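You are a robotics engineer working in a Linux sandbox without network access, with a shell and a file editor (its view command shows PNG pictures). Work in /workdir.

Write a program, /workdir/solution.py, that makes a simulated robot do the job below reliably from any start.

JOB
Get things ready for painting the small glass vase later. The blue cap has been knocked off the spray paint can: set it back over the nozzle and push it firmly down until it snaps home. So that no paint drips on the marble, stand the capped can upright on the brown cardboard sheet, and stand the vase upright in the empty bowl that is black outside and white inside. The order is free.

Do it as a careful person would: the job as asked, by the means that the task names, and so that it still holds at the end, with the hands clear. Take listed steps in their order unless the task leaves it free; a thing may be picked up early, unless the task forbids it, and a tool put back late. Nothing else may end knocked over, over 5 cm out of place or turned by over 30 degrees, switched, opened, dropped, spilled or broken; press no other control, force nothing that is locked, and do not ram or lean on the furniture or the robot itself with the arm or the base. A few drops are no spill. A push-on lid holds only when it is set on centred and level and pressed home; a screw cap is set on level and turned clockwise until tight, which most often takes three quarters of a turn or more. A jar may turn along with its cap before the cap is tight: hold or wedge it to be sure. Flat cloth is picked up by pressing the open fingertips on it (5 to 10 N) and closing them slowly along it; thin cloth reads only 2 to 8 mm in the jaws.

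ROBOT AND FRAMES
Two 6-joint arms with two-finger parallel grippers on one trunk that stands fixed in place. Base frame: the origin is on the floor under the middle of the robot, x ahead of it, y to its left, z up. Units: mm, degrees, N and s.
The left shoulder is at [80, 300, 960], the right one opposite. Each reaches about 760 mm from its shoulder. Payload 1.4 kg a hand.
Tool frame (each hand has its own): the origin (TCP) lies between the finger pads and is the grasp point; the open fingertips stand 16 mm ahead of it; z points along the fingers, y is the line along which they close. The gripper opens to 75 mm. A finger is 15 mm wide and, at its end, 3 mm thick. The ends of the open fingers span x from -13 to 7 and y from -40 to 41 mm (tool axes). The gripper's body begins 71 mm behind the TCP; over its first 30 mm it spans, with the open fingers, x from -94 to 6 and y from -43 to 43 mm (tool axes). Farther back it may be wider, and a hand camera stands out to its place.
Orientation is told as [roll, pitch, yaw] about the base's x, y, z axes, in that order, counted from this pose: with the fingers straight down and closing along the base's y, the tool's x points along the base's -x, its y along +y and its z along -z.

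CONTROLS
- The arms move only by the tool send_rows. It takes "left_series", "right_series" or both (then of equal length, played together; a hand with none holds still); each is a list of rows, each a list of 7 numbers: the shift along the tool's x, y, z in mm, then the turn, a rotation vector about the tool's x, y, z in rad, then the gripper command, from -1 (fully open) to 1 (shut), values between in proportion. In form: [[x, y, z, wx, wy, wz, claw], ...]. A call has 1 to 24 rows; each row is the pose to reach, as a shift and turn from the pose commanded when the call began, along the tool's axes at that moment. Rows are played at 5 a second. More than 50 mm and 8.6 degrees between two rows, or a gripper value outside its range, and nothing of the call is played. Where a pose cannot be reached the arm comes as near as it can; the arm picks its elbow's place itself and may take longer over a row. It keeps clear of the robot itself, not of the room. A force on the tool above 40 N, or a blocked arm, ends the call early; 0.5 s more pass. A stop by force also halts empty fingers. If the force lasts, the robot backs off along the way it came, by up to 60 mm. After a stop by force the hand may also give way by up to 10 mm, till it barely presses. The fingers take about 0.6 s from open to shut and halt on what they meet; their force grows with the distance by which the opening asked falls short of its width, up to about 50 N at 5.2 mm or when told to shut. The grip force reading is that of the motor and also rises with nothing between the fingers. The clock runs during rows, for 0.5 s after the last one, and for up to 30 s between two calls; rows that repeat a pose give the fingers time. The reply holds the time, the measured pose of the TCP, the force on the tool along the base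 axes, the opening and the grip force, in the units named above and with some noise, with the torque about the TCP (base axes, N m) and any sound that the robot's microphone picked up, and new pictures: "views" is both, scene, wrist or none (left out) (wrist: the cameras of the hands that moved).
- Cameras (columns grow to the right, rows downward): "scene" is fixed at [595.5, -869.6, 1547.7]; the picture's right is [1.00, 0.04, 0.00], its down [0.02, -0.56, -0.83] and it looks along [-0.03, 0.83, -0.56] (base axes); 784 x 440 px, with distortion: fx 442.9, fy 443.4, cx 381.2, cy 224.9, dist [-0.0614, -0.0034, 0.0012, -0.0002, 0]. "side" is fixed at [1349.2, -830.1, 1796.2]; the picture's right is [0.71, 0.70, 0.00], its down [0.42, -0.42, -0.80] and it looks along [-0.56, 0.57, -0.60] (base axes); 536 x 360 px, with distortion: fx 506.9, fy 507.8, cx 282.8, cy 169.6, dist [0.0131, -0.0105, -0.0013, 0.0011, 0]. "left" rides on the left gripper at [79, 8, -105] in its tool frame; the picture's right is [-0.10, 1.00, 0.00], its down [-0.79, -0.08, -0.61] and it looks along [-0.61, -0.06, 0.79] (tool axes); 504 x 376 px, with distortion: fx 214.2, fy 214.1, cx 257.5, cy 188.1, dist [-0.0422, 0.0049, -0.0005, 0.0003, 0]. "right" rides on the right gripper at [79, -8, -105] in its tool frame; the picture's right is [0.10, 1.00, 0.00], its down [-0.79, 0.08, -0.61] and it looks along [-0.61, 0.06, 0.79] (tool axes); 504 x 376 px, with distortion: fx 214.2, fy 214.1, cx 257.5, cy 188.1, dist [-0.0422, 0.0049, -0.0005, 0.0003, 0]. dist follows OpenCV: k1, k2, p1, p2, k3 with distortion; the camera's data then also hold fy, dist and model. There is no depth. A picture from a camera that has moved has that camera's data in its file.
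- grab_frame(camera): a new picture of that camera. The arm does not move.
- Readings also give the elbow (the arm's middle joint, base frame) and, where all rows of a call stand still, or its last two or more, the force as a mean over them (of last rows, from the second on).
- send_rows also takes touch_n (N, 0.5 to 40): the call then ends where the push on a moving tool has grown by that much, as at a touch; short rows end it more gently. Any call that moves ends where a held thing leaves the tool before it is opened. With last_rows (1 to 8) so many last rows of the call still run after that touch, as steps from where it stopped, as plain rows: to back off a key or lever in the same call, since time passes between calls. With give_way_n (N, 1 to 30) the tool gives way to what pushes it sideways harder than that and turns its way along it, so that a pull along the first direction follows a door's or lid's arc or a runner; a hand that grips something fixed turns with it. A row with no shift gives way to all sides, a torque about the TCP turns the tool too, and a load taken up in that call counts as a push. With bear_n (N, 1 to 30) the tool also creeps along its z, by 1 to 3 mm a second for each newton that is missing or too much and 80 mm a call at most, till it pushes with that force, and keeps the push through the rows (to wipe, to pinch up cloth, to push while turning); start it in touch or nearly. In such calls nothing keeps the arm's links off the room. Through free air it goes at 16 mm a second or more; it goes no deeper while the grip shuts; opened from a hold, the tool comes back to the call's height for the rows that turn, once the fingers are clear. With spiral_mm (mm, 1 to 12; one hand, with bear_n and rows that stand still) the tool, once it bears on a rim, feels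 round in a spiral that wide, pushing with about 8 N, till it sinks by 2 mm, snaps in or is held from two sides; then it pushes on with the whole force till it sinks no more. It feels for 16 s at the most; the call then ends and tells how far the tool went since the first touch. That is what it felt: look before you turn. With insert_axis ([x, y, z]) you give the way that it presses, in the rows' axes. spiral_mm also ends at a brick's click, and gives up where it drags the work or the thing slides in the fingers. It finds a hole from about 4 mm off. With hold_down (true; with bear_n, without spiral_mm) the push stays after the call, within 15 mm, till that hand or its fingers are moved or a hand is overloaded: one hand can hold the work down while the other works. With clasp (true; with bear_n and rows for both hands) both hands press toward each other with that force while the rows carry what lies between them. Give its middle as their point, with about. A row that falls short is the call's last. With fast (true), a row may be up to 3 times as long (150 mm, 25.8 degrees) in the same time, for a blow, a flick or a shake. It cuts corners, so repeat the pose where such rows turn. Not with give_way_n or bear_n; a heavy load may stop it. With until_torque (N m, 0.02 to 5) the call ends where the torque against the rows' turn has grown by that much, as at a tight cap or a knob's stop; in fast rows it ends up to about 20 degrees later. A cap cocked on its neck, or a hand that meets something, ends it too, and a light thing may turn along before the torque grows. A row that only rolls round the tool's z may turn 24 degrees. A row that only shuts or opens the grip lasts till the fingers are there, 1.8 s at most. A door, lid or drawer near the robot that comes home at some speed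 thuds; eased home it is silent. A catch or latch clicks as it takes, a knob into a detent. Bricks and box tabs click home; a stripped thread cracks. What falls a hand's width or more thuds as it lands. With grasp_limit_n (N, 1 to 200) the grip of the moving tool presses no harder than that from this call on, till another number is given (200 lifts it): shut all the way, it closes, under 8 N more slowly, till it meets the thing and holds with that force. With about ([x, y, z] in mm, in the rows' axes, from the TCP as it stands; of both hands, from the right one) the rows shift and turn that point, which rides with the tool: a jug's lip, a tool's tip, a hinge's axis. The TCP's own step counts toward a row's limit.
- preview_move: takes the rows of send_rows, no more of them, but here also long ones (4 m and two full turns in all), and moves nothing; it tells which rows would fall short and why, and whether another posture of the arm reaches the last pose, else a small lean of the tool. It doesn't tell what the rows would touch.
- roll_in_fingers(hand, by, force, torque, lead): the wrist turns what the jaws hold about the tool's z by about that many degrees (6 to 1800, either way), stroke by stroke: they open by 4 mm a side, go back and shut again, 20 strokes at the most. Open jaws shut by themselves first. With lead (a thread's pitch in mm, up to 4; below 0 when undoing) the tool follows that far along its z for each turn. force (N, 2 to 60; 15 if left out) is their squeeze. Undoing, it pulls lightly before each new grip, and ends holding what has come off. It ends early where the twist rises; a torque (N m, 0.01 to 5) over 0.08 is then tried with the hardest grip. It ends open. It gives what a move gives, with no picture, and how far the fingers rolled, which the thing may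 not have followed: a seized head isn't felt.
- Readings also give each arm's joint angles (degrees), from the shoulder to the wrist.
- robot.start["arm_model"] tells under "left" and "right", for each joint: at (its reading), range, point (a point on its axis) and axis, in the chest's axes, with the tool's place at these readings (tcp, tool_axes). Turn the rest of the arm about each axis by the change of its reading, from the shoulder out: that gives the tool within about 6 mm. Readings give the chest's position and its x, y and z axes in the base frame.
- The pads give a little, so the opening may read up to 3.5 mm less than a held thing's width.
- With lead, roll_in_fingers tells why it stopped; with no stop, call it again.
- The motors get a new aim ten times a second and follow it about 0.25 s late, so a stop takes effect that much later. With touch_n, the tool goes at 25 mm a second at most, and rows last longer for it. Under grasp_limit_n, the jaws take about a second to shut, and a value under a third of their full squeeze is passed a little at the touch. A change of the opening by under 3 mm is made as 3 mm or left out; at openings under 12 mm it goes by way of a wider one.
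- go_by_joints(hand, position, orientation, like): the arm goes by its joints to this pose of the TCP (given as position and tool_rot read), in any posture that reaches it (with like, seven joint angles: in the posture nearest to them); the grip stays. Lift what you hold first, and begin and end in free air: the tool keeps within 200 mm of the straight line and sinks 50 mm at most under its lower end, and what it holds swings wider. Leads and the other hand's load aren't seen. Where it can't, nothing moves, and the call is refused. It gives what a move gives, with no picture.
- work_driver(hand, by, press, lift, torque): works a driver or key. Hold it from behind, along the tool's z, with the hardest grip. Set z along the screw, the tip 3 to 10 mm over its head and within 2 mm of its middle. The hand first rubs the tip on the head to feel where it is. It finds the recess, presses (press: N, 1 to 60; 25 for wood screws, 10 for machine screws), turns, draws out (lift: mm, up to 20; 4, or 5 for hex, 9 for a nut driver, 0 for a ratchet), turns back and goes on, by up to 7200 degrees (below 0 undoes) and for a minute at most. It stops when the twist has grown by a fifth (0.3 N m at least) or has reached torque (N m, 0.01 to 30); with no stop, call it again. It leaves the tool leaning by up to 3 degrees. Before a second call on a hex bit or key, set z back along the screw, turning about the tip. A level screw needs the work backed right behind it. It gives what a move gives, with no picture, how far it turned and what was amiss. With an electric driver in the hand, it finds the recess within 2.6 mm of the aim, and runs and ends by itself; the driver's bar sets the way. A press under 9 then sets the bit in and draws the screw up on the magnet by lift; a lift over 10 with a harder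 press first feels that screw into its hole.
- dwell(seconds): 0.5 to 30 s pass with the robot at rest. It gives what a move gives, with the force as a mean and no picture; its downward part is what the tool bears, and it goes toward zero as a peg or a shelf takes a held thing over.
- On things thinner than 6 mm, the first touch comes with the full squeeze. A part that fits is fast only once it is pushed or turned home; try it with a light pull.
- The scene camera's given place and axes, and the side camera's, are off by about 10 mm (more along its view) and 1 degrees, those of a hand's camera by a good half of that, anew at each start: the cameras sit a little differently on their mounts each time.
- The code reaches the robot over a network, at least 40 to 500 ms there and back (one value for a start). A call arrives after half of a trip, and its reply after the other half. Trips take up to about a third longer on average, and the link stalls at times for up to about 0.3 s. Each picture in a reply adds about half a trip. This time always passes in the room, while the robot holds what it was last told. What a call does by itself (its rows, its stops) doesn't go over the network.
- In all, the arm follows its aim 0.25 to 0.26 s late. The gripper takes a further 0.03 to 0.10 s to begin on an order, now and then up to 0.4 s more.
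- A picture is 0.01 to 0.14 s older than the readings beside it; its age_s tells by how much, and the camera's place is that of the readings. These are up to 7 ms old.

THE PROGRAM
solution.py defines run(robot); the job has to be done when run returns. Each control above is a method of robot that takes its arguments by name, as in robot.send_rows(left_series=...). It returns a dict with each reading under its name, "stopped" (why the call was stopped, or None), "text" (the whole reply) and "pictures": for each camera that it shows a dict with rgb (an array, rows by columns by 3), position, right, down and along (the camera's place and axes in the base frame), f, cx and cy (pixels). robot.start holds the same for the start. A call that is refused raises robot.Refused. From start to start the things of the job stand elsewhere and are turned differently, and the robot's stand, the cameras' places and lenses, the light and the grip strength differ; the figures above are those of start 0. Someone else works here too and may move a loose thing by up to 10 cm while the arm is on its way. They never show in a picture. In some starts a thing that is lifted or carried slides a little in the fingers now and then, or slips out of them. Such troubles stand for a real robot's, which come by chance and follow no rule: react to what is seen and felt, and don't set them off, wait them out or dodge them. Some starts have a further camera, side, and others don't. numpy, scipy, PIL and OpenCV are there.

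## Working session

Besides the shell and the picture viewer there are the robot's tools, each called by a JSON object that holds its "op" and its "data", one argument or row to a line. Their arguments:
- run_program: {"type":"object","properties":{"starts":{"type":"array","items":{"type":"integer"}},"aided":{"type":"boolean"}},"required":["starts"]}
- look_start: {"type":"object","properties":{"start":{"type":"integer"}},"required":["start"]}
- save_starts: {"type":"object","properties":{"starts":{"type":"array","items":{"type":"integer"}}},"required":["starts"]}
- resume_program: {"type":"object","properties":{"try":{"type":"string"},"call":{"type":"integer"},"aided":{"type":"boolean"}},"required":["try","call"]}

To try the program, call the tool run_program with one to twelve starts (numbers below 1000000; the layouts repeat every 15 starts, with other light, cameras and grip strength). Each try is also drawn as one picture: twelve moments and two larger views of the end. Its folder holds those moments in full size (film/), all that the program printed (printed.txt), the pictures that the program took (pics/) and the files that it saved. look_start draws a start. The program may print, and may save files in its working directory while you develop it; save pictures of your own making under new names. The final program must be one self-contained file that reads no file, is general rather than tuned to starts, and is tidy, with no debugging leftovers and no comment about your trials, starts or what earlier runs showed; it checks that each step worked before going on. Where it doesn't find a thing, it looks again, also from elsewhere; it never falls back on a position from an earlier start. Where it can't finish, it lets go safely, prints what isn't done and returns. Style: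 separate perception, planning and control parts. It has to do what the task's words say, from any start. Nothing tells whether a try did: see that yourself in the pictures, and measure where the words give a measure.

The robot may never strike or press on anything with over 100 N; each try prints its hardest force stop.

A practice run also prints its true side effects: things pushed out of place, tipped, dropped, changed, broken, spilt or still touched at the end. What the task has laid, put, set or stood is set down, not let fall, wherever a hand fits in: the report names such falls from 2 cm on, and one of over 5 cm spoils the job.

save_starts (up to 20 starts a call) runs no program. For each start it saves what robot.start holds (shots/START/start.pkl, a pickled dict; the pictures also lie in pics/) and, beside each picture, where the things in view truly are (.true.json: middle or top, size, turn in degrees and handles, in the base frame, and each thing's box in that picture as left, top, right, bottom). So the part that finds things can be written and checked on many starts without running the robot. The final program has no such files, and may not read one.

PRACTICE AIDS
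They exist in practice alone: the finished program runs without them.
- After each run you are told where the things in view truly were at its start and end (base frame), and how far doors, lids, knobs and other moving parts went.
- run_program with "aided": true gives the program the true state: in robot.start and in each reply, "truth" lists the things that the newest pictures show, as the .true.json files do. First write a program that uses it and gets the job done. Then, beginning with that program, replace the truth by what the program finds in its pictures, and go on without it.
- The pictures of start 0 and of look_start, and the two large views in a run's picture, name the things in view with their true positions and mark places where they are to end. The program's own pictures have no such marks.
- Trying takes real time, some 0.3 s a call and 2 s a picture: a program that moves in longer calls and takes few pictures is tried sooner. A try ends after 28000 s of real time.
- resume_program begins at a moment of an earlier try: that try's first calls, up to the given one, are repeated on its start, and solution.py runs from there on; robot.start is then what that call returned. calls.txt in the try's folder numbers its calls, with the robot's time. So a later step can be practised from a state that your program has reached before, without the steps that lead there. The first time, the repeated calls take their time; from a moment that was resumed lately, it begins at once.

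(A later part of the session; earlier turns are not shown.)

```bash
cd /workdir/dev; cat p0_head.py p1_see.py
```

```text
"""Cap the spray can, stand it on the cardboard sheet and stand the glass vase in the bowl.

The parts, in order: geometry, perception, planning, control and the job itself.
Units are mm, degrees, N and s; places are in the robot's base frame.
"""
from collections import namedtuple
from functools import cached_property, partial
from itertools import product

import cv2
import numpy as np
from scipy.ndimage import gaussian_filter1d
from scipy.optimize import least_squares
from scipy.spatial.transform import Rotation

# ======================================================================================
# Geometry
# ======================================================================================

HANDS = ("left", "right")
UP = np.array([0.0, 0.0, 1.0])
FINGERS_DOWN = np.diag([-1.0, 1.0, -1.0])
MIRROR = np.diag([1.0, -1.0, 1.0])

Pose = namedtuple("Pose", "p R")


def unit(v):
    return v / (np.linalg.norm(v, axis=-1, keepdims=True) + 1e-12)


def turn(rotation_vector):
    return Rotation.from_rotvec(rotation_vector).as_matrix()


def turn_of(matrix):
    return Rotation.from_matrix(matrix).as_rotvec()


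def euler(axes, angles):
    return Rotation.from_euler(axes, angles, degrees=True).as_matrix()


def heading(azimuth):
    return np.array([np.cos(np.radians(azimuth)), np.sin(np.radians(azimuth)), 0.0])


def leaning(angles, spacing):
    """Directions at each of the angles from the vertical, all round and about `spacing` degrees apart."""
    return np.array([np.cos(angle) * UP + np.sin(angle) * heading(azimuth) for angle in np.radians(angles)
                     for azimuth in np.linspace(0, 360, 1 + int(360 * np.sin(angle) / spacing), endpoint=False)])


def tool_axes(azimuth, pitch, roll=0):
    """The fingers raised from straight down by `pitch` towards `azimuth`; without roll the jaws are level."""
    return euler("ZYZ", [azimuth, -pitch, -roll]) @ FINGERS_DOWN


def righting(axis):
    """The smallest turn that makes `axis` point up."""
    w = np.cross(axis, UP)
    return turn(unit(w) * np.arctan2(np.linalg.norm(w, axis=-1, keepdims=True), axis[..., 2:]))


def axes_along(axis):
    """Axes whose z is `axis`, for one direction or a stack of them."""
    return np.swapaxes(righting(axis), -1, -2)


def lean(pose):
    return np.degrees(np.arccos(np.clip(pose.R[2, 2], -1, 1)))


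def is_fallen(pose):
    return lean(pose) > 15


def gap(a, b):
    """Distance as seen from above."""
    return np.hypot(a[0] - b[0], a[1] - b[1])


def compose(outer, inner):
    return Pose(outer.p + outer.R @ inner.p, outer.R @ inner.R)


def relative(frame, pose):
    return Pose((pose.p - frame.p) @ frame.R, frame.R.T @ pose.R)


def between(a, b, share):
    return Pose(a.p + share * (b.p - a.p), turn(share * turn_of(b.R @ a.R.T)) @ a.R)


def shifted(pose, by):
    return Pose(pose.p + by, pose.R)


def angle_between(a, b):
    return np.degrees(np.linalg.norm(turn_of(a.R.T @ b.R)))


def standing(x, y, z):
    return Pose(np.array([x, y, z], float), np.eye(3))


def on_axis(pose, height):
    return pose.p + height * pose.R[..., 2]


def upright(pose, height):
    """The upright pose that shares the point at `height` on its z axis with `pose`."""
    return standing(*(on_axis(pose, height) - height * UP))


def azimuth_of(direction):
    return np.degrees(np.arctan2(direction[1], direction[0]))


def box(*spans):
    """A grid of points; each span is (first, last, count)."""
    return np.stack(np.meshgrid(*(np.linspace(*span) for span in spans)), -1).reshape(-1, len(spans))


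class Linkage:
    """One arm's kinematics; the left arm is the mirror image of the right."""

    BASE = np.array([60.0, -300.0, 960.0])
    SHOULDER, UPPER_ARM, FOREARM, WRIST, FOREARM_BEND = 20.0, 264.0, 252.3, 74.0, 13.76
    TCP = np.array([43.9, 0.0, 166.2])
    LOW = np.array([-90.0, -55.0, 30.0, -88.0, 2.0, -118.0])  # the elbow stays well bent
    HIGH = np.array([90.0, 118.0, 160.0, 88.0, 178.0, 118.0])
    ELBOW_RESERVE = np.array([0, 0, 10, 0, 0, 0])
    STIFFNESS = np.array([80.0, 80.0, 80.0, 10.0, 10.0, 10.0])  # N m per rad

    def __init__(self, hand):
        self.flip = MIRROR if hand == "left" else np.eye(3)
        self.base = self.flip @ self.BASE

    def forward(self, q):
        upper, fore = np.radians([q[1], q[1] + q[2] - self.FOREARM_BEND])
        reach = self.SHOULDER + self.UPPER_ARM * np.sin(upper) + self.FOREARM * np.sin(fore)
        rise = self.UPPER_ARM * np.cos(upper) + self.FOREARM * np.cos(fore)
        wrist = euler("ZY", [q[0], q[1] + q[2] + q[3] - 180])
        R = wrist @ euler("XZ", [90 - q[4], -q[5]]) @ FINGERS_DOWN
        p = self.BASE + reach * heading(q[0]) + rise * UP - self.WRIST * wrist[:, 2] + R @ self.TCP
        return Pose(self.flip @ p, self.flip @ R @ self.flip)

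    def inverse(self, pose):
        """Joint angles for a pose; beyond the arm's length those of the stretched arm."""
        R = self.flip @ pose.R @ self.flip
        centre = self.flip @ pose.p - R @ self.TCP - self.BASE
        yaw = np.degrees(np.arctan2(centre[1], centre[0]))
        in_plane = euler("z", -yaw) @ R @ FINGERS_DOWN
        pitch, swing, roll = Rotation.from_matrix(in_plane).as_euler("YXZ", degrees=True)
        x = np.hypot(*centre[:2]) - self.SHOULDER + self.WRIST * np.sin(np.radians(pitch))
        z = centre[2] + self.WRIST * np.cos(np.radians(pitch))
        a, b = self.UPPER_ARM, self.FOREARM
        bend = np.arccos(np.clip((x * x + z * z - a * a - b * b) / (2 * a * b), -1, 1))
        shoulder = np.degrees(np.arctan2(x, z) - np.arctan2(b * np.sin(bend), a + b * np.cos(bend)))
        elbow = np.degrees(bend) + self.FOREARM_BEND
        return np.array([yaw, shoulder, elbow, pitch + 180 - shoulder - elbow, 90 - swing, -roll])

    def slack(self, q):
        """Degrees left to the nearest end of a joint's range; negative beyond it."""
        return min((q - self.LOW).min(), (self.HIGH - q).min())

    def limited(self, q):
        """The nearest angles that the joints can take."""
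        return np.clip(q, self.LOW + 0.7 - self.ELBOW_RESERVE, self.HIGH - 0.7)

    def give(self, q, point, force):
        """Degrees by which the soft joints yield to `force` on `point` (tool frame)."""
        places = [pose.p + pose.R @ point for pose in map(self.forward, q + 0.01 * np.eye(7, 6))]
        levers = (np.array(places[:6]) - places[6]) / np.radians(0.01) / 1000
        return np.degrees(levers @ force / self.STIFFNESS)

    def true_pose(self, read, error):
        """Where the tool is, given its reading and the arm's error (6 joint offsets, 3 shifts)."""
        return shifted(self.forward(self.inverse(read) + error[:6]), error[6:])

    def joints_for(self, pose, error):
        """What the joints read when the tool truly is at `pose`."""
        return self.inverse(shifted(pose, -error[6:])) - error[:6]


LINKAGE = {hand: Linkage(hand) for hand in HANDS}


# ======================================================================================
# Perception: pictures, shapes, and fitting the one to the other
# ======================================================================================

BLUE, BRIGHT, DARK, BROWN, ANY = range(5)  # what lies on the inner side of an edge
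COLOUR_MIX = np.array([[-3, 0, 3], [1, 1, 1], [-1, -1, -1], [2.5, 2, -3], [0, 0, 0]]) / 3


def sample(image, uv):
    """Interpolated values of an image at an array of pixel positions."""
    flat = uv.reshape(-1, 2).astype(np.float32)
    padded = np.concatenate([flat, np.zeros((-len(flat) % 1024 + 1024, 2), np.float32)])
    values = cv2.remap(image, padded.reshape(-1, 1024, 2), None, cv2.INTER_LINEAR,
                       borderMode=cv2.BORDER_REPLICATE)
    return values.reshape(len(padded), -1)[:len(flat)].reshape(uv.shape[:-1] + image.shape[2:])


class View:
    """A picture with its lens and the pose of its camera (axes: right, down, along)."""

    def __init__(self, camera, picture, read=None):
        self.camera = camera
        self.rgb = np.asarray(picture["rgb"], np.float32)
        self.size = np.array(self.rgb.shape[1::-1])
        self.focal = np.array([picture["f"], picture.get("fy", picture["f"])])
        self.centre = np.array([picture["cx"], picture["cy"]])
        self.lens = np.array(picture.get("dist", np.zeros(5)), float)
        axes = np.array([picture["right"], picture["down"], picture["along"]], float).T
        self.stated = Pose(np.array(picture["position"], float), turn(turn_of(axes)))
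        self.pose = self.stated
        self.read = read  # a hand camera's tool pose, as the arm read it
        self.gripper = None  # inverse depth of the hand's own gripper in its picture

    def project(self, points, pose=None):
        eye, axes = pose or self.pose
        local = (points - eye) @ axes
        depth = np.maximum(local[..., 2], 1e-3)
        x, y = np.clip(local[..., 0] / depth, -2, 2), np.clip(local[..., 1] / depth, -2, 2)
        k1, k2, p1, p2, k3 = self.lens
        r2 = x * x + y * y
        radial = 1 + r2 * (k1 + r2 * (k2 + r2 * k3))
        bent = [x * radial + 2 * p1 * x * y + p2 * (r2 + 2 * x * x),
                y * radial + 2 * p2 * x * y + p1 * (r2 + 2 * y * y)]
        return np.stack(bent, -1) * self.focal + self.centre

    def shows(self, points, uv):
        """Which points are inside the picture and not behind the hand's own gripper."""
        inside = ((uv > 3) & (uv < self.size - 4)).all(-1)
        if self.gripper is None:
            return inside
        return inside & ((points - self.pose.p) @ self.pose.R[:, 2] * sample(self.gripper, uv) < 1)

    def pixels_per_mm(self, point):
        return self.focal[0] / max((point - self.pose.p) @ self.pose.R[:, 2], 80.0)

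    @cached_property
    def colours(self):
        """For each colour an image that steps by about 1 at its edges, and where it shows."""
        r, g, b = np.moveaxis(cv2.GaussianBlur(self.rgb, (0, 0), 0.8), -1, 0)
        cool = (b - r) / (b + r + 20)
        pale = np.minimum(np.minimum(r, g), b)
        brown = (np.clip((-cool - 0.03) / 0.08, 0, 1) * np.clip((cool + 0.36) / 0.06, 0, 1)
                 * np.clip((g - 65) / 25, 0, 1) * (g > 0.7 * r))
        return {BLUE: (cool / 0.2, cool > 0.13),
                BRIGHT: (np.log(pale + 15) / 0.6, (pale > 70) & (abs(cool) < 0.16)),
                BROWN: (brown, brown > 0.5)}

    def grain(self, blur):
        """The direction of lines at each pixel, as cosine and sine of twice their normal's angle."""
        smooth = cv2.GaussianBlur(self.rgb, (0, 0), 0.6)
        gx, gy = (cv2.Scharr(smooth, -1, *order) / 32 for order in ((1, 0), (0, 1)))
        xx, yy, xy = (cv2.GaussianBlur(v.mean(-1), (0, 0), 0.7) for v in (gx * gx, gy * gy, gx * gy))
        direction = np.stack([xx - yy, 2 * xy], -1) / (xx + yy + 6)[..., None]
        return cv2.GaussianBlur(direction, (0, 0), blur)


class Lathe:
    """The edges that a round thing shows: side outlines, and circles about its z axis."""

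    SIDE, CORNER, PAINT, RIM = range(4)

    def __init__(self, spacing):
        self.spacing, self.rows = spacing, []

    def side(self, z0, r0, z1, r1, colour):
        slope = np.arctan2(r0 - r1, z1 - z0)
        count = max(1, round(np.hypot(z1 - z0, r1 - r0) / self.spacing))
        for t in (np.arange(count) + 0.5) / count:
            for sign in (-1, 1):
                self.rows.append((self.SIDE, z0 + t * (z1 - z0), r0 + t * (r1 - r0), sign,
                                  slope, slope, slope, colour))
        return self

    def circle(self, kind, z, r, outward, colour, below=0.0, above=0.0):
        """`outward`, `below` and `above`: slopes of the edge's outer side and of the walls there."""
        count = round(2 * np.pi * r / self.spacing)
        for angle in (np.arange(count) + 0.5) / count * 2 * np.pi:
            self.rows.append((kind, z, r, angle, below, above, outward, colour))
        return self

    def body(self, profile, colour, foot=True, top=True):
        """The outline of a profile of (height, radius) pairs, with or without its two ends."""
        z, r = np.array(profile, float).T
        slopes = np.arctan2(-np.diff(r), np.diff(z))
        slopes = np.r_[-np.pi / 2 if foot else slopes[0], slopes, np.pi / 2 if top else slopes[-1]]
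        for i, (below, above) in enumerate(zip(slopes, slopes[1:])):
            if above > below:
                self.circle(self.CORNER, z[i], r[i], (below + above) / 2, colour, below, above)
            if i:
                self.side(z[i - 1], r[i - 1], z[i], r[i], colour)
        return self

    def band(self, z0, z1, r, colour):
        self.circle(self.PAINT, z0, r, -np.pi / 2, colour).circle(self.PAINT, z1, r, np.pi / 2, colour)
        return self.side(z0 + 1, r, z1 - 1, r, colour)

    @cached_property
    def columns(self):
        return np.array(self.rows).T

    @cached_property
    def colour(self):
        return self.columns[7].astype(int)

    def outline(self, eye):
        """Points, tangents, outward directions and visibility of the edges, for one or many eyes."""
        kind, z, r, angle, below, above, outward, _ = self.columns
        distance, height = np.hypot(eye[..., :1], eye[..., 1:2]) + 1e-6, eye[..., 2:] - z
        is_side = kind == self.SIDE
        grazing = (r - np.tan(below * is_side) * height) / distance
        angle = np.where(is_side, angle * np.arccos(np.clip(grazing, -1, 1)), angle)
        across, length = distance * np.cos(angle) - r, np.hypot(distance, height)
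        lower, upper = ((np.cos(s) * across + np.sin(s) * height) / length for s in (below, above))
        seen = np.select([is_side, kind == self.CORNER, kind == self.PAINT],
                         [abs(grazing) < 1, lower * upper < 0, lower > 0.12], True)
        angle = angle + np.arctan2(eye[..., 1:2], eye[..., :1])
        radial = np.stack([np.cos(angle), np.sin(angle), np.zeros_like(angle)], -1)
        upward = UP * np.cos(below)[:, None] - radial * np.sin(below)[:, None]
        return (radial * r[:, None] + UP * z[:, None],
                np.where(is_side[:, None], upward, np.cross(UP, radial)),
                radial * np.cos(outward)[:, None] + UP * np.sin(outward)[:, None], seen)


class Bellied(Lathe):
    """A round thing whose belly hides the edges that lie behind it."""

    def outline(self, eye):
        points, tangents, outward, seen = super().outline(eye)
        ray, to_belly = unit(points - eye[..., None, :]), BELLY_HEIGHT * UP - points
        along = (to_belly * ray).sum(-1)
        return points, tangents, outward, seen & ((along > 0) | ((to_belly ** 2).sum(-1) - along ** 2 > 30 ** 2))


class Pinched:
    """The edges of a shape that is pressed narrower along its y axis."""

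    def __init__(self, shape, share):
        self.shape, self.scale, self.colour = shape, np.array([1, share, 1]), shape.colour

    def outline(self, eye):
        points, tangents, outward, seen = self.shape.outline(eye / self.scale)
        return points * self.scale, tangents * self.scale, outward / self.scale, seen
< truncated lines 352-411 >
...33.0  # the belly's middle is that high however the vase rests
LIP_HEIGHT = 114.0
LYING = 100  # the lean of the vase on its side
BOWL_RIM = (68.0, 73.9)
SHEET_SIZE = np.array([360.0, 300.0, 3.5])
COUNTER_HEIGHT = 910.0


def can_edges(spacing, label=False):
    shape = Lathe(spacing)
    for band in CAN_BANDS:
        shape.band(*band, CAN_RADIUS, BLUE)
    if label:
        shape.side(CAN_BANDS[0][1] + 3, CAN_RADIUS, CAN_BANDS[1][0] - 3, CAN_RADIUS, ANY)
    return shape


def capped_edges(spacing, label=False):
    profile = np.array(CAP_PROFILE) + (CAP_SEAT, 0)
    shape = can_edges(spacing, label).circle(Lathe.PAINT, *profile[0], -np.pi / 2, BLUE)
    return shape.body(profile, BLUE, foot=False)


def vase_edges(spacing, foot=True):
    shape = Bellied(spacing).body(VASE_PROFILE[0 if foot else 2:], ANY, foot, top=False)
    return shape.circle(Lathe.RIM, *VASE_PROFILE[-1], 0, ANY)


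def sheet_edges(spacing):
    corners = np.array([(1, 1), (-1, 1), (-1, -1), (1, -1), (1, 1)]) * SHEET_SIZE[:2] / 2
    return Wire([np.c_[corners, np.full(5, SHEET_SIZE[2])]], 1e4 * UP, BROWN, spacing)


def finger_lines(hand, opening):
    """The outline of the fingers and of the slide in front of them, in the tool frame."""
    finger = [(-37.3, 1.2, -22.8), (-5.5, -0.2, 13), (7.3, 0.5, 15.2), (7.3, 2.9, 12.1), (7.3, 7.2, -13.3)]
    shift = np.array([0, opening / 2, 0])
    plain = (np.array(finger + [(7.3, 24.9, -55.3), (7.3, 25.1, -63), (-18.5, 25.1, -63)]) + shift) @ MIRROR
    sliding = np.array(finger + [(6.9, 23.2, -51.1), (5.2, 24.5, -71)])[::-1] + shift
    slide = np.array([(7.4, -3, -65.1), (7.4, -25, -65.1)]) + shift
    lines = [plain, sliding, slide]
    return lines if hand == "left" else [line[::-1] @ MIRROR for line in lines]


CAN = Thing("can", ((0, 33), (192, 33)), BLUE, (16, 138), can_edges(8), can_edges(2, label=True))
CAP = Thing("cap", CAP_PROFILE, BLUE, (23,), *(Lathe(s).body(CAP_PROFILE, BLUE) for s in (7, 2)))
CAPPED = Thing("capped can", ((0, 34), (201.7, 34)), BLUE, (16, 138, 180),
               capped_edges(8), capped_edges(2, label=True))
BOWL = Thing("bowl", ((0, 55), (30, 70), (68, 75)), BRIGHT, (68,),
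             *(Lathe(s).circle(Lathe.RIM, *BOWL_RIM, 0, BRIGHT) for s in (12, 4)))
VASE = Thing("vase", VASE_PROFILE, ANY, (), vase_edges(6), vase_edges(3))
SHEET = Thing("sheet", ((0, 180), (4, 180)), BROWN, (), sheet_edges(25), sheet_edges(8))

Fit = namedtuple("Fit", "pose support points pixels normals weights")


def edge_normals(view, points, tangents, outward):
    """Unit normals, in the picture, of edges given in space; they point away from the thing."""
    normal = np.cross(points - view.pose.p, tangents)
    normal = normal * np.sign((normal * outward).sum(-1, keepdims=True))
    return unit(normal @ view.pose.R[:, :2])


def nearest_edges(view, uv, normals, colour, scatter):
    """How far along each normal the likeliest edge lies, and how strong it is."""
    span = 2.5 * scatter + 2
    steps = np.arange(-span, span + 0.01, 0.5)
    line, sideways = uv[:, None] + steps[:, None] * normals[:, None], normals[:, None, ::-1] * [1, -1]
    profile = sum(sample(view.rgb, line + k * sideways) for k in (-0.7, 0, 0.7)) / 3
    drop = -2 * gaussian_filter1d(profile, 1.4, axis=1, order=1, mode="nearest")
    drop = np.where((colour == ANY)[:, None], np.sqrt((drop ** 2).mean(-1)),
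                    (drop * COLOUR_MIX[colour][:, None]).sum(-1))
    before, here, after = drop[:, :-2], drop[:, 1:-1], drop[:, 2:]
    merit = here * ((here > before) & (here >= after) & (here > 0))
    merit *= np.exp(-0.5 * (steps[1:-1] / (1.5 * scatter)) ** 2)
    pick = np.arange(len(uv)), merit.argmax(1)
    bend = np.minimum(before[pick] - 2 * here[pick] + after[pick], -1e-6)
    offset = steps[1:-1][pick[1]] + np.clip(0.25 * (before[pick] - after[pick]) / bend, -0.5, 0.5)
    return offset, np.where(merit[pick] > 0, here[pick], 0)


def fit_pose(view, shape, guess, shift, tilt, pivot=np.zeros(3), scatters=(3, 2, 1.5, 1, 0.7, 0.7),
             start=None):
    """Move a shape till its edges lie on the picture's.

    `shift` (mm) and `tilt` (degrees, about `pivot`) tell how well `guess` is known. The support of
    the result is the share of the edges in view that were found.
    """
    prior = np.diag(np.r_[np.broadcast_to(shift, 3), np.radians(np.broadcast_to(tilt, 3))] ** -2.0)
    p, R = start or guess
    for scatter in scatters:
        local, tangents, outward, seen = shape.outline((view.pose.p - p) @ R)
        points = local @ R.T + p
        uv = view.project(points)
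        shown = seen & view.shows(points, uv)
        if shown.sum() < max(10, 0.3 * seen.sum()):
            return None
        points, uv = points[shown], uv[shown]
        normals = edge_normals(view, points, tangents[shown] @ R.T, outward[shown] @ R.T)
        offset, strength = nearest_edges(view, uv, normals, shape.colour[shown], scatter)
        centre = p + R @ pivot
        by_shift = np.stack([((view.project(points + 0.1 * e) - uv) * normals).sum(-1) / 0.1
                             for e in np.eye(3)], -1)
        jacobian = np.c_[by_shift, np.cross(points - centre, by_shift)]
        strayed = np.r_[centre - guess.p - guess.R @ pivot, turn_of(R @ guess.R.T)]
        miss = offset
        for _ in range(3):
            weights = strength ** 2 / (strength ** 2 + 36) / (1 + (miss / scatter) ** 2) ** 2
            weighted = jacobian.T * weights / max(scatter, 1) ** 2
            step = np.linalg.solve(weighted @ jacobian + prior, weighted @ offset - prior @ strayed)
            miss = offset - jacobian @ step
        R = turn(step[3:]) @ R
        p = centre + step[:3] - R @ pivot
    found = (abs(miss) < 1) & (strength > 4)
    return Fit(Pose(p, R), found.mean(), local[shown][found],
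               (uv + offset[:, None] * normals)[found], normals[found], weights[found])


def outline_scores(view, shape, places, step, axes=np.eye(3)):
    """How well the picture shows a shape's outline at each place: about 0 for not, up to 1."""
    colour = shape.colour[0]
    blur = max(0.5, 0.5 * step * view.pixels_per_mm(places.mean(0)))
    image = view.grain(blur) if colour == ANY else view.colours[colour][0]
    axes = np.broadcast_to(axes, (len(places), 3, 3))
    scores = []
    for chunk in np.array_split(np.arange(len(places)), 1 + len(places) // 1500):
        origin, inverse = places[chunk, None], np.swapaxes(axes[chunk], 1, 2)
        local, tangents, outward, seen = shape.outline(((view.pose.p - origin) @ axes[chunk])[:, 0])
        points = local @ inverse + origin
        uv = view.project(points)
        normals = edge_normals(view, points, tangents @ inverse, outward @ inverse)
        if colour == ANY:
            nx, ny = np.moveaxis(normals, -1, 0)
            match = (sample(image, uv) * np.stack([nx * nx - ny * ny, 2 * nx * ny], -1)).sum(-1)
        else:
            across = (1.2 + blur) * normals
            match = np.clip(sample(image, uv - across) - sample(image, uv + across), -1, 1)
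        shown = seen & view.shows(points, uv)
        scores.append((match * shown).sum(-1) / np.maximum(shown.sum(-1), 0.7 * seen.sum(-1) + 1))
    return np.concatenate(scores)


def lattice(low, high, step, heights):
    """Places `step` apart between two corners (x, y), at each of the heights."""
    xs, ys = (np.arange(a, b + step / 2, step) for a, b in zip(low, high))
    return np.stack(np.meshgrid(xs, ys, heights, indexing="ij"), -1).reshape(-1, 3)


def peaks(places, scores, count, apart):
    """Indices of the best places, no two of them closer than `apart`."""
    scores, best = scores.copy(), []
    while len(best) < count and scores.max() > 0:
        best.append(scores.argmax())
        scores[np.linalg.norm(places - places[best[-1]], axis=1) < apart] = 0
    return best


def find_coloured(view, thing, low, high, level, doubt):
    """The best fit of an upright can, cap or bowl in an area, or None.

    `doubt` is how many degrees the camera's pose may be off.
    """
    middle = np.r_[(np.array(low) + high) / 2, level]
    slack = np.radians(doubt) * np.linalg.norm(middle - view.pose.p)
    heights = level + np.linspace(-1, 1, 1 + 2 * int(slack / 12 + 0.3))[::-1] * slack * (slack > 8.4)
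    step = np.clip(2.5 / view.pixels_per_mm(middle), 4, 7)
    places = lattice(low, high, step, heights)
    mask = view.colours[thing.colour][1].astype(np.float32)
    front = unit((view.pose.p - places) * [1, 1, 0]) * thing.radius * (thing is not BOWL)
    places = places[np.any([sample(mask, view.project(places + front + z * UP)) > 0.5
                            for z in thing.anchors], axis=0)]
    if not len(places):
        return None
    scores = outline_scores(view, thing.coarse, places, step)
    fits = [fit_pose(view, thing.fine, standing(*places[i]), (15, 15, 2 + slack / 2), 0.3 + doubt / 2,
                     pivot=UP * thing.height / 2)
            for i in peaks(places, scores, 4, 15) if scores[i] > 0.4]
    best = max(filter(None, fits), key=lambda fit: fit.support, default=None)
    return best if best and best.support > 0.55 else None


def glass_scores(views, shape, places, step, axes=np.eye(3)):
    return sum(outline_scores(view, shape, places, step, axes) for view in views) / len(views)


def refine_glass(views, shape, guess, pivot, doubt, turn_doubt):
    """The pose near a guess at which the views best show the resting vase, and its score.

    The point at height `pivot` is known within `doubt` mm, a fallen vase's direction within `turn_doubt` degrees.
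    """
    axis, fallen = guess.R[:, 2], is_fallen(guess)
    aside = unit(np.cross(UP, axis))
    propped = fallen and lean(guess) < LYING - 5
    spread = np.array([doubt, doubt, 4 * fallen, np.radians(turn_doubt) * fallen, np.radians(turn_doubt) * propped])
    steps = box(*[(-1, 1, 3) if width else (0, 0, 1) for width in spread]) * (1, 1, 1, 0.02, 0.02)
    strayed = np.zeros(5)
    for step in (4, 4, 3, 2, 2, 1, 1):
        trials = strayed + step * steps
        axes = axes_along(unit(axis + trials[:, 3:] @ [aside, np.cross(axis, aside)]))
        places = on_axis(guess, pivot) + trials[:, :3] - pivot * axes[..., 2]
        scores = glass_scores(views, shape, places, step, axes)
        best = np.argmax(scores - 0.02 * ((trials / (spread + 1e-9)) ** 2).sum(-1))
        strayed = trials[best]
    return Pose(places[best], axes[best]), scores[best]


def find_glass(views, shape, places, can_rest=None):
    """The vase's likeliest pose with its belly over one of the places, and its score.

    It is taken to stand, unless `can_rest` is given to tell which of a stack of fallen poses it could keep.
    """
    bellies = places + BELLY_HEIGHT * UP
    bellies = bellies[peaks(bellies, glass_scores(views, BELLY, bellies, 6), 8, 20) or [0]]
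    options = []
    for leans, handicap in (((0,), 0), ((LYING,), 0.02), ((35, 50, 65, 80), 0.04))[:3 if can_rest else 1]:
        turns = axes_along(leaning(leans, 12))
        axes, middles = np.tile(turns, (len(bellies), 1, 1)), np.repeat(bellies, len(turns), 0)
        feet = middles - BELLY_HEIGHT * axes[..., 2]
        if handicap:
            kept = can_rest(Pose(feet, axes))
            feet, axes, middles = feet[kept], axes[kept], middles[kept]
        if len(feet):
            scores = glass_scores(views, VASE.coarse, feet, 6, axes)
            for i in peaks(middles + 30 * axes[..., 2], scores, 3, 20) or [0]:
                pose, score = refine_glass(views, shape, Pose(feet[i], axes[i]), BELLY_HEIGHT, 15, 12)
                options.append((score - handicap, pose, score))
    DEBUG[:] = options
    return max(options, key=lambda option: option[0])[1:]


DEBUG = []


def match_glass(view, expected, doubts, pivot=0, tilts=(0,)):
    """The likeliest pose of the vase near an expected one, and its score.

    `doubts` (mm) are along the line of sight, across it and upward. It may also have swung by one
    of the `tilts`, to or from the camera, about the point at height `pivot`.
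    """
    ahead = unit((expected.p - view.pose.p) * [1, 1, 0])
    aside = np.cross(UP, ahead)
    shares = box((-1.6, 1.6, 13), (-1.6, 1.6, 1 + 2 * round(1.6 * doubts[1])), (-1.6, 1.6, 9))
    options = []
    for tilt in tilts:
        axes = turn(np.radians(tilt) * aside) @ expected.R
        places = expected.p + pivot * (expected.R - axes)[:, 2] + shares * doubts @ np.array([ahead, aside, UP])
        scores = outline_scores(view, VASE.fine, places, 1, axes)
        odds = scores - 0.03 * ((shares ** 2).sum(-1) + min(4, (tilt / 6) ** 2))
        best = odds.argmax()
        options.append((odds[best], Pose(places[best], axes), scores[best]))
    return max(options, key=lambda option: option[0])[1:]


def find_sheet(views, low, high, level):
    """The cardboard's pose, with its x axis along the long side, or None."""
    places = lattice(low, high, 10, [level])
    inner = lattice((-100, -100), (100, 100), 50, [0])
    share = [sample(view.colours[BROWN][0], view.project(places[:, None] + inner)).mean(-1)
             for view in views]
    places = places[np.max(share, axis=0) > 0.7]
    if not len(places):
        return None
    turns = [euler("z", angle) for angle in range(0, 180, 4)]
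    scores = np.array([sum(outline_scores(view, SHEET.coarse, places, 10, axes) for view in views)
                       for axes in turns])
    which, where = np.unravel_index(scores.argmax(), scores.shape)
    guess = Pose(places[where], turns[which])
    fits = [fit_pose(view, SHEET.fine, guess, (10, 10, 2), (0.4, 0.4, 3)) for view in views]
    best = max(filter(None, fits), key=lambda fit: len(fit.points), default=None)
    return best.pose if best and best.support > 0.4 else None


def find_mount(view, hand, opening):
    """A hand camera's true pose in the tool frame, from the fingers in its picture, or None."""
    stated = view.pose = relative(view.read, view.stated)
    fingers = Wire(finger_lines(hand, opening), stated.p, DARK, 2.5)
    fits = [fit_pose(view, fingers, standing(0, 0, 0), 10, 0.6, stated.p, (12, 8, 6, 4, 3, 2, 1.5, 1, 1),
                     start=standing(*(depth * stated.R[:, 2]))) for depth in (-12, 0, 12)]
    best = max(filter(None, fits), key=lambda fit: fit.support, default=None)
    return relative(best.pose, stated) if best and best.support > 0.75 else None


def gripper_mask(view, hand, mount, opening):
    """For each pixel of a hand's picture, the inverse of the depth beyond which its gripper hides things."""
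    mask = np.zeros(view.rgb.shape[:2], np.float32)
    body = np.array([(7, -45, -65), (7, 45, -65), (7, 45, -100), (-90, 45, -100), (-90, -45, -100),
                     (7, -45, -100)], float)
    for part, depth in zip(finger_lines(hand, opening)[:2] + [body], (150, 150, 70)):
        corners = np.round(view.project(part, mount)).astype(np.int32)
        cv2.fillConvexPoly(mask, cv2.convexHull(corners), 1 / depth)
    return cv2.dilate(mask, np.ones((5, 5), np.uint8))
```

```bash
cd /workdir/dev; sed -n 160,226p p1_see.py; cat p2_cal.py p2_scene.py
```

```text
    def outline(self, eye):
        points, tangents, outward, seen = self.shape.outline(eye / self.scale)
        return points * self.scale, tangents * self.scale, outward / self.scale, seen


class Ball:
    """The outline of a ball about the origin."""

    def __init__(self, radius, count, colour):
        self.radius, self.colour = radius, np.full(count, colour)
        self.angles = np.arange(count)[:, None] * 2 * np.pi / count

    def outline(self, eye):
        eye = eye[..., None, :]
        toward, level = unit(eye), unit(np.cross(UP, eye))
        ring = level * np.cos(self.angles) + np.cross(toward, level) * np.sin(self.angles)
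        near = np.minimum(self.radius / np.linalg.norm(eye, axis=-1, keepdims=True), 1)
        outward = near * toward + np.sqrt(1 - near ** 2) * ring
        return self.radius * outward, np.cross(toward, ring), outward, np.ones(outward.shape[:-1], bool)


class Wire:
    """The edges of a thing whose outline is a fixed set of lines, with its outside to their right."""

    def __init__(self, lines, eye, colour, spacing):
        points, tangents = [], []
        for line in map(np.array, lines):
            for a, b in zip(line, line[1:]):
                count = max(1, int(np.linalg.norm(b - a) / spacing))
                points += [a + (b - a) * (k + 0.5) / count for k in range(count)]
                tangents += [b - a] * count
        self.points, self.tangents = np.array(points), np.array(tangents)
        self.outward = np.cross(self.points - eye, self.tangents)
        self.colour = np.full(len(points), colour)

    def outline(self, eye):
        return self.points, self.tangents, self.outward, np.ones(len(self.points), bool)


class Thing:
    """A thing of the job: its bulk as (height, radius) pairs, its colour, and its edges, coarse and fine.

    `anchors` are heights at which it shows that colour.
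    """

    def __init__(self, name, profile, colour, anchors, coarse, fine):
        self.name, self.colour, self.anchors, self.coarse, self.fine = name, colour, anchors, coarse, fine
        self.profile = np.array(profile, float).T
        self.height, self.radius = self.profile.max(1)

    def distance(self, pose, points):
        """How far points lie outside the thing when it is at a pose; negative inside."""
        x, y, z = np.moveaxis((points - pose.p) @ pose.R, -1, 0)
        out = np.array([np.hypot(x, y) - np.interp(z, *self.profile), np.maximum(z - self.height, -z)])
        return np.hypot(*out.clip(0)) + out.max(0).clip(max=0)


CAN_RADIUS, CAN_BANDS = 32.87, ((7.9, 25.0), (128.5, 148.1))
CAP_SEAT = 155.5  # height of the cap's edge on the can
BOWL_FLOOR = 8.0
CAP_PROFILE = ((0, 33.75), (42.5, 32.55), (46.2, 30.4))
VASE_PROFILE = ((0, 21), (10, 31.5), (33, 34.7), (58, 26), (78, 13.9), (105, 14.8), (116, 18.9))
BELLY, BELLY_HEIGHT = Ball(35.5, 24, ANY), 33.0  # the belly's middle is that high however the vase rests
LIP_HEIGHT = 114.0
LYING = 100  # the lean of the vase on its side
BOWL_RIM = (68.0, 73.9)
SHEET_SIZE = np.array([360.0, 300.0, 3.5])
# ======================================================================================
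# Perception: the scene as a whole
# ======================================================================================

Sighting = namedtuple("Sighting", "view thing fit")
Calibration = namedtuple("Calibration", "errors level places")

LANDMARKS = (CAN, CAP, BOWL)
ARM_DOUBT = np.array([0.6, 0.6, 0.6, 2.5, 2.5, 2.5, 12, 5, 4])  # joints (degrees), base (mm)
FIXED_DOUBT = np.array([10, 10, 10, 1, 1, 1.0])  # a fixed camera's place (mm) and axes (degrees)


def camera_pose(view, errors, mounts):
    """The true pose of the camera that took a view, given the errors of arms and fixed cameras."""
    error = errors[view.camera]
    if view.camera in HANDS:
        return compose(LINKAGE[view.camera].true_pose(view.read, error), mounts[view.camera])
    return Pose(view.stated.p + error[:3], turn(np.radians(error[3:])) @ view.stated.R)


def agreeing(sightings):
    """Of the sightings of one thing, the best supported group that puts it in about one place."""
    groups = [[b for b in sightings if gap(a.fit.pose.p, b.fit.pose.p) < 70] for a in sightings]
    return max(groups, key=lambda group: sum(s.fit.support ** 3 for s in group), default=[])


def calibrate(sightings, cameras, mounts):
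    """Find the errors of arms and cameras that make all views agree on where the landmarks stand."""
    doubts = [ARM_DOUBT if camera in HANDS else FIXED_DOUBT for camera in cameras]
    cuts = np.cumsum([len(d) for d in doubts] + [1])
    groups = {thing: agreeing([s for s in sightings if s.thing is thing]) for thing in LANDMARKS}
    things = [thing for thing in groups if groups[thing]]
    kept = [s for thing in things for s in groups[thing]]
    first = np.r_[np.zeros(cuts[-2]), COUNTER_HEIGHT,
                  np.ravel([np.median([s.fit.pose.p[:2] for s in groups[t]], axis=0) for t in things])]
    doubt = np.concatenate(doubts + [[5], np.full(2 * len(things), 300)])

    def unpack(x):
        *errors, (level,), places = np.split(x, cuts)
        return Calibration(dict(zip(cameras, errors)), level,
                           {t: np.r_[xy, level] for t, xy in zip(things, places.reshape(-1, 2))})

    def misses(x):
        errors, _, places = unpack(x)
        poses = {id(s.view): s.view for s in kept}
        poses = {key: camera_pose(view, errors, mounts) for key, view in poses.items()}
        return [((view.project(fit.points + places[thing], poses[id(view)]) - fit.pixels)
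                 * fit.normals).sum(-1) for view, thing, fit in kept]

    def residuals(x):
        return np.concatenate([m * 7 / np.sqrt(len(m)) for m in misses(x)] + [(x - first) / doubt])

    x = first
    while kept:
        x = least_squares(residuals, x, loss="soft_l1", x_scale=doubt.clip(0, 10), ftol=1e-4).x
        spread = [np.sqrt((m ** 2).mean()) for m in misses(x)]
        if max(spread) < 1.2:
            break
        del kept[int(np.argmax(spread))]
    return unpack(x), kept


class Scene:
    """What is known of the room: the errors of arms and cameras, and where the things stand."""

    AREA = (330, -600), (880, 450)

    def __init__(self, link):
        self.link = link
        self.fixed = [camera for camera in link.readings["pictures"] if camera not in HANDS]
        self.errors = {camera: np.zeros(9 if camera in HANDS else 6) for camera in (*HANDS, *self.fixed)}
        self.mounts, self.poses, self.level = {}, {}, COUNTER_HEIGHT
        self.stands = []  # places at which things have stood on the counter

    def view(self, camera):
        view = self.link.view(camera)
        view.pose = camera_pose(view, self.errors, self.mounts)
        if camera in HANDS:
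            view.gripper = gripper_mask(view, camera, self.mounts[camera], self.link.opening(camera))
        return view

    def learn_mount(self, hand):
        """Find how a hand's camera sits; tells whether the fingers showed well enough."""
        view = self.link.view(hand)
        mount = find_mount(view, hand, self.link.opening(hand))
        self.mounts[hand] = mount or relative(view.read, view.stated)
        return mount is not None

    def calibrate(self, views):
        sightings = [Sighting(view, thing, fit) for view in views for thing in LANDMARKS
                     if (fit := find_coloured(view, thing, *self.AREA, COUNTER_HEIGHT,
                                              5 if view.camera in HANDS else 1.5))]
        (errors, self.level, places), _ = calibrate(sightings, list(self.errors), self.mounts)
        self.errors.update(errors)
        self.poses = {thing: standing(*place) for thing, place in places.items()}
        self.stands = list(places.values())
        for view in views:
            view.pose = camera_pose(view, self.errors, self.mounts)

    def search(self, thing, views, area=AREA):
        """Look for a thing all over an area of the counter; tells whether it was found."""
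        if thing is SHEET:
            pose = find_sheet(views, *area, self.level)
        elif thing is VASE:
            pose, score = find_glass(views, VASE.fine, self.open_places(*area, self.level), self.can_rest)
            pose = pose if score > 0.25 else None
        else:
            group = agreeing([Sighting(view, thing, fit) for view in views
                              if (fit := find_coloured(view, thing, *area, self.level, 1))
                              and self.room(fit.pose.p, thing) > thing.radius / 2])
            pose = standing(*np.median([s.fit.pose.p for s in group], axis=0)) if len(group) > 1 else None
        self.poses.pop(thing, None)
        if pose:
            self.poses[thing] = pose
            self.stands += [pose.p] * (not is_fallen(pose))
        return pose is not None

    def sight(self, thing, view, within=130):
        """Where one picture shows a thing, near its last place, or None."""
        last = self.poses[thing]
        area = last.p[:2] - within, last.p[:2] + within, last.p[2]
        if thing is SHEET:
            return find_sheet([view], *area)
        if thing is VASE and is_fallen(last):
            pose, score = refine_glass([view], VASE.fine, last, VASE.height / 2, 8, 5)
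            return pose if score > 0.25 else None
        if thing is VASE:
            pose, score = match_glass(view, last, (10, 10, 4))
            rival, better = find_glass([view], VASE.fine, self.open_places(*area))
            return pose if score > 0.3 and (better < score + 0.07 or gap(rival.p, pose.p) < 15) else None
        fit = find_coloured(view, thing, *area, 0.7)
        return fit and upright(fit.pose, thing.height / 2)

    def spot(self, thing, view, within=130):
        """Find a thing again near its last place; gives how far it has moved, or None."""
        last, pose = self.poses[thing], self.sight(thing, view, within)
        self.poses[thing] = pose or last
        return pose and gap(pose.p, last.p)

    def others(self, *things):
        """The things that stand up from the counter, apart from the named ones, with their poses."""
        return {thing: pose for thing, pose in self.poses.items() if thing not in (SHEET, *things)}

    def room(self, places, thing):
        """How far it is from places on the counter to the nearest of the other things."""
        column = places[..., None, :] + np.outer((10, 35, 60), UP)
        return np.min([other.distance(pose, column).min(-1) for other, pose in self.others(thing).items()]
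                      + [np.full(places.shape[:-1], np.inf)], axis=0)

    def ground(self):
        """Two corners of an area that surely is counter, as things have stood all round it."""
        return np.min(self.stands, axis=0)[:2], np.max(self.stands, axis=0)[:2] + (0, 50)

    def open_places(self, low, high, level):
        """The places in an area at which the vase could be."""
        places = lattice(low, high, 5, [level])
        return places[self.room(places, VASE) > 18]

    def can_rest(self, poses):
        """Which of a stack of poses the fallen vase could keep: flat and free, or with its neck against something."""
        free = np.full(len(poses.p), np.inf)
        for (other, pose), (height, radius) in product(self.others(VASE).items(), VASE_PROFILE[3:]):
            free = np.minimum(free, other.distance(pose, on_axis(poses, height)) - radius)
        return (free > -15) & ((poses.R[:, 2, 2] < 0) | (free < 12))

    def in_hand(self, thing, view, expected, height):
        """The pose of a thing that is held at `height`, or None if the picture does not show it."""
        if thing is VASE:
            pose, score = match_glass(view, expected, (4, 1, 6), LIP_HEIGHT, range(-32, 33, 4))
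            slid = abs(pose.p[2] - expected.p[2]) > 5 or angle_between(pose, expected) > 5
            return None if score < 0.4 else pose if slid else expected
        shapes = [thing.fine]
        if thing is CAP:
            shapes.append(Pinched(CAP.fine, (self.link.opening(view.camera) + 0.8) / (2 * CAP.radius - 2)))
        fits = [fit_pose(view, shape, expected, 8, 5, height * UP, (5, 4, 3, 2, 1.5, 1, 0.7, 0.7),
                         start=shifted(expected, -slid * UP)) for shape in shapes for slid in (0, 8, 16)]
        best = max(filter(None, fits), key=lambda fit: fit.support, default=None)
        return best.pose if best and best.support > 0.5 else None

    def cap_on_can(self, view):
        """Look for the cap on top of the can; tells whether it sits there about level and centred."""
        self.poses.pop(CAP, None)
        if self.spot(CAN, view, 40) is None:
            return False
        seat = shifted(self.poses[CAN], CAP_SEAT * UP)
        fits = [fit_pose(view, CAP.fine, seat, 8, 10, 23 * UP, (5, 4, 3, 2, 1.5, 1, 0.7, 0.7),
                         start=shifted(seat, rise * UP)) for rise in (0, 10)]
        best = max(filter(None, fits), key=lambda fit: fit.support, default=None)
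        if not best or best.support < 0.6:
            return False
        self.poses[CAP] = upright(best.pose, 23)
        return np.linalg.norm(best.pose.p - seat.p) < 8 and lean(best.pose) < 10

    def join_cap(self):
        self.poses.pop(CAP)
        self.poses[CAPPED] = self.poses.pop(CAN)

    def part_cap(self):
        self.poses[CAN] = self.poses.pop(CAPPED)
        self.poses[CAP] = shifted(self.poses[CAN], CAP_SEAT * UP)

    def vase_in_bowl(self, views):
        """Whether the views show the vase standing upright in the bowl."""
        floor = self.poses[BOWL].p + BOWL_FLOOR * UP
        places = lattice(floor[:2] - 25, floor[:2] + 25, 5, floor[2:])
        pose, score = find_glass(views, vase_edges(3, foot=False), places, lambda poses: poses.R[:, 2, 2] > 0)
        stands = score > 0.25 and not is_fallen(pose)
        if stands:
            self.poses[VASE] = pose
        return stands
```

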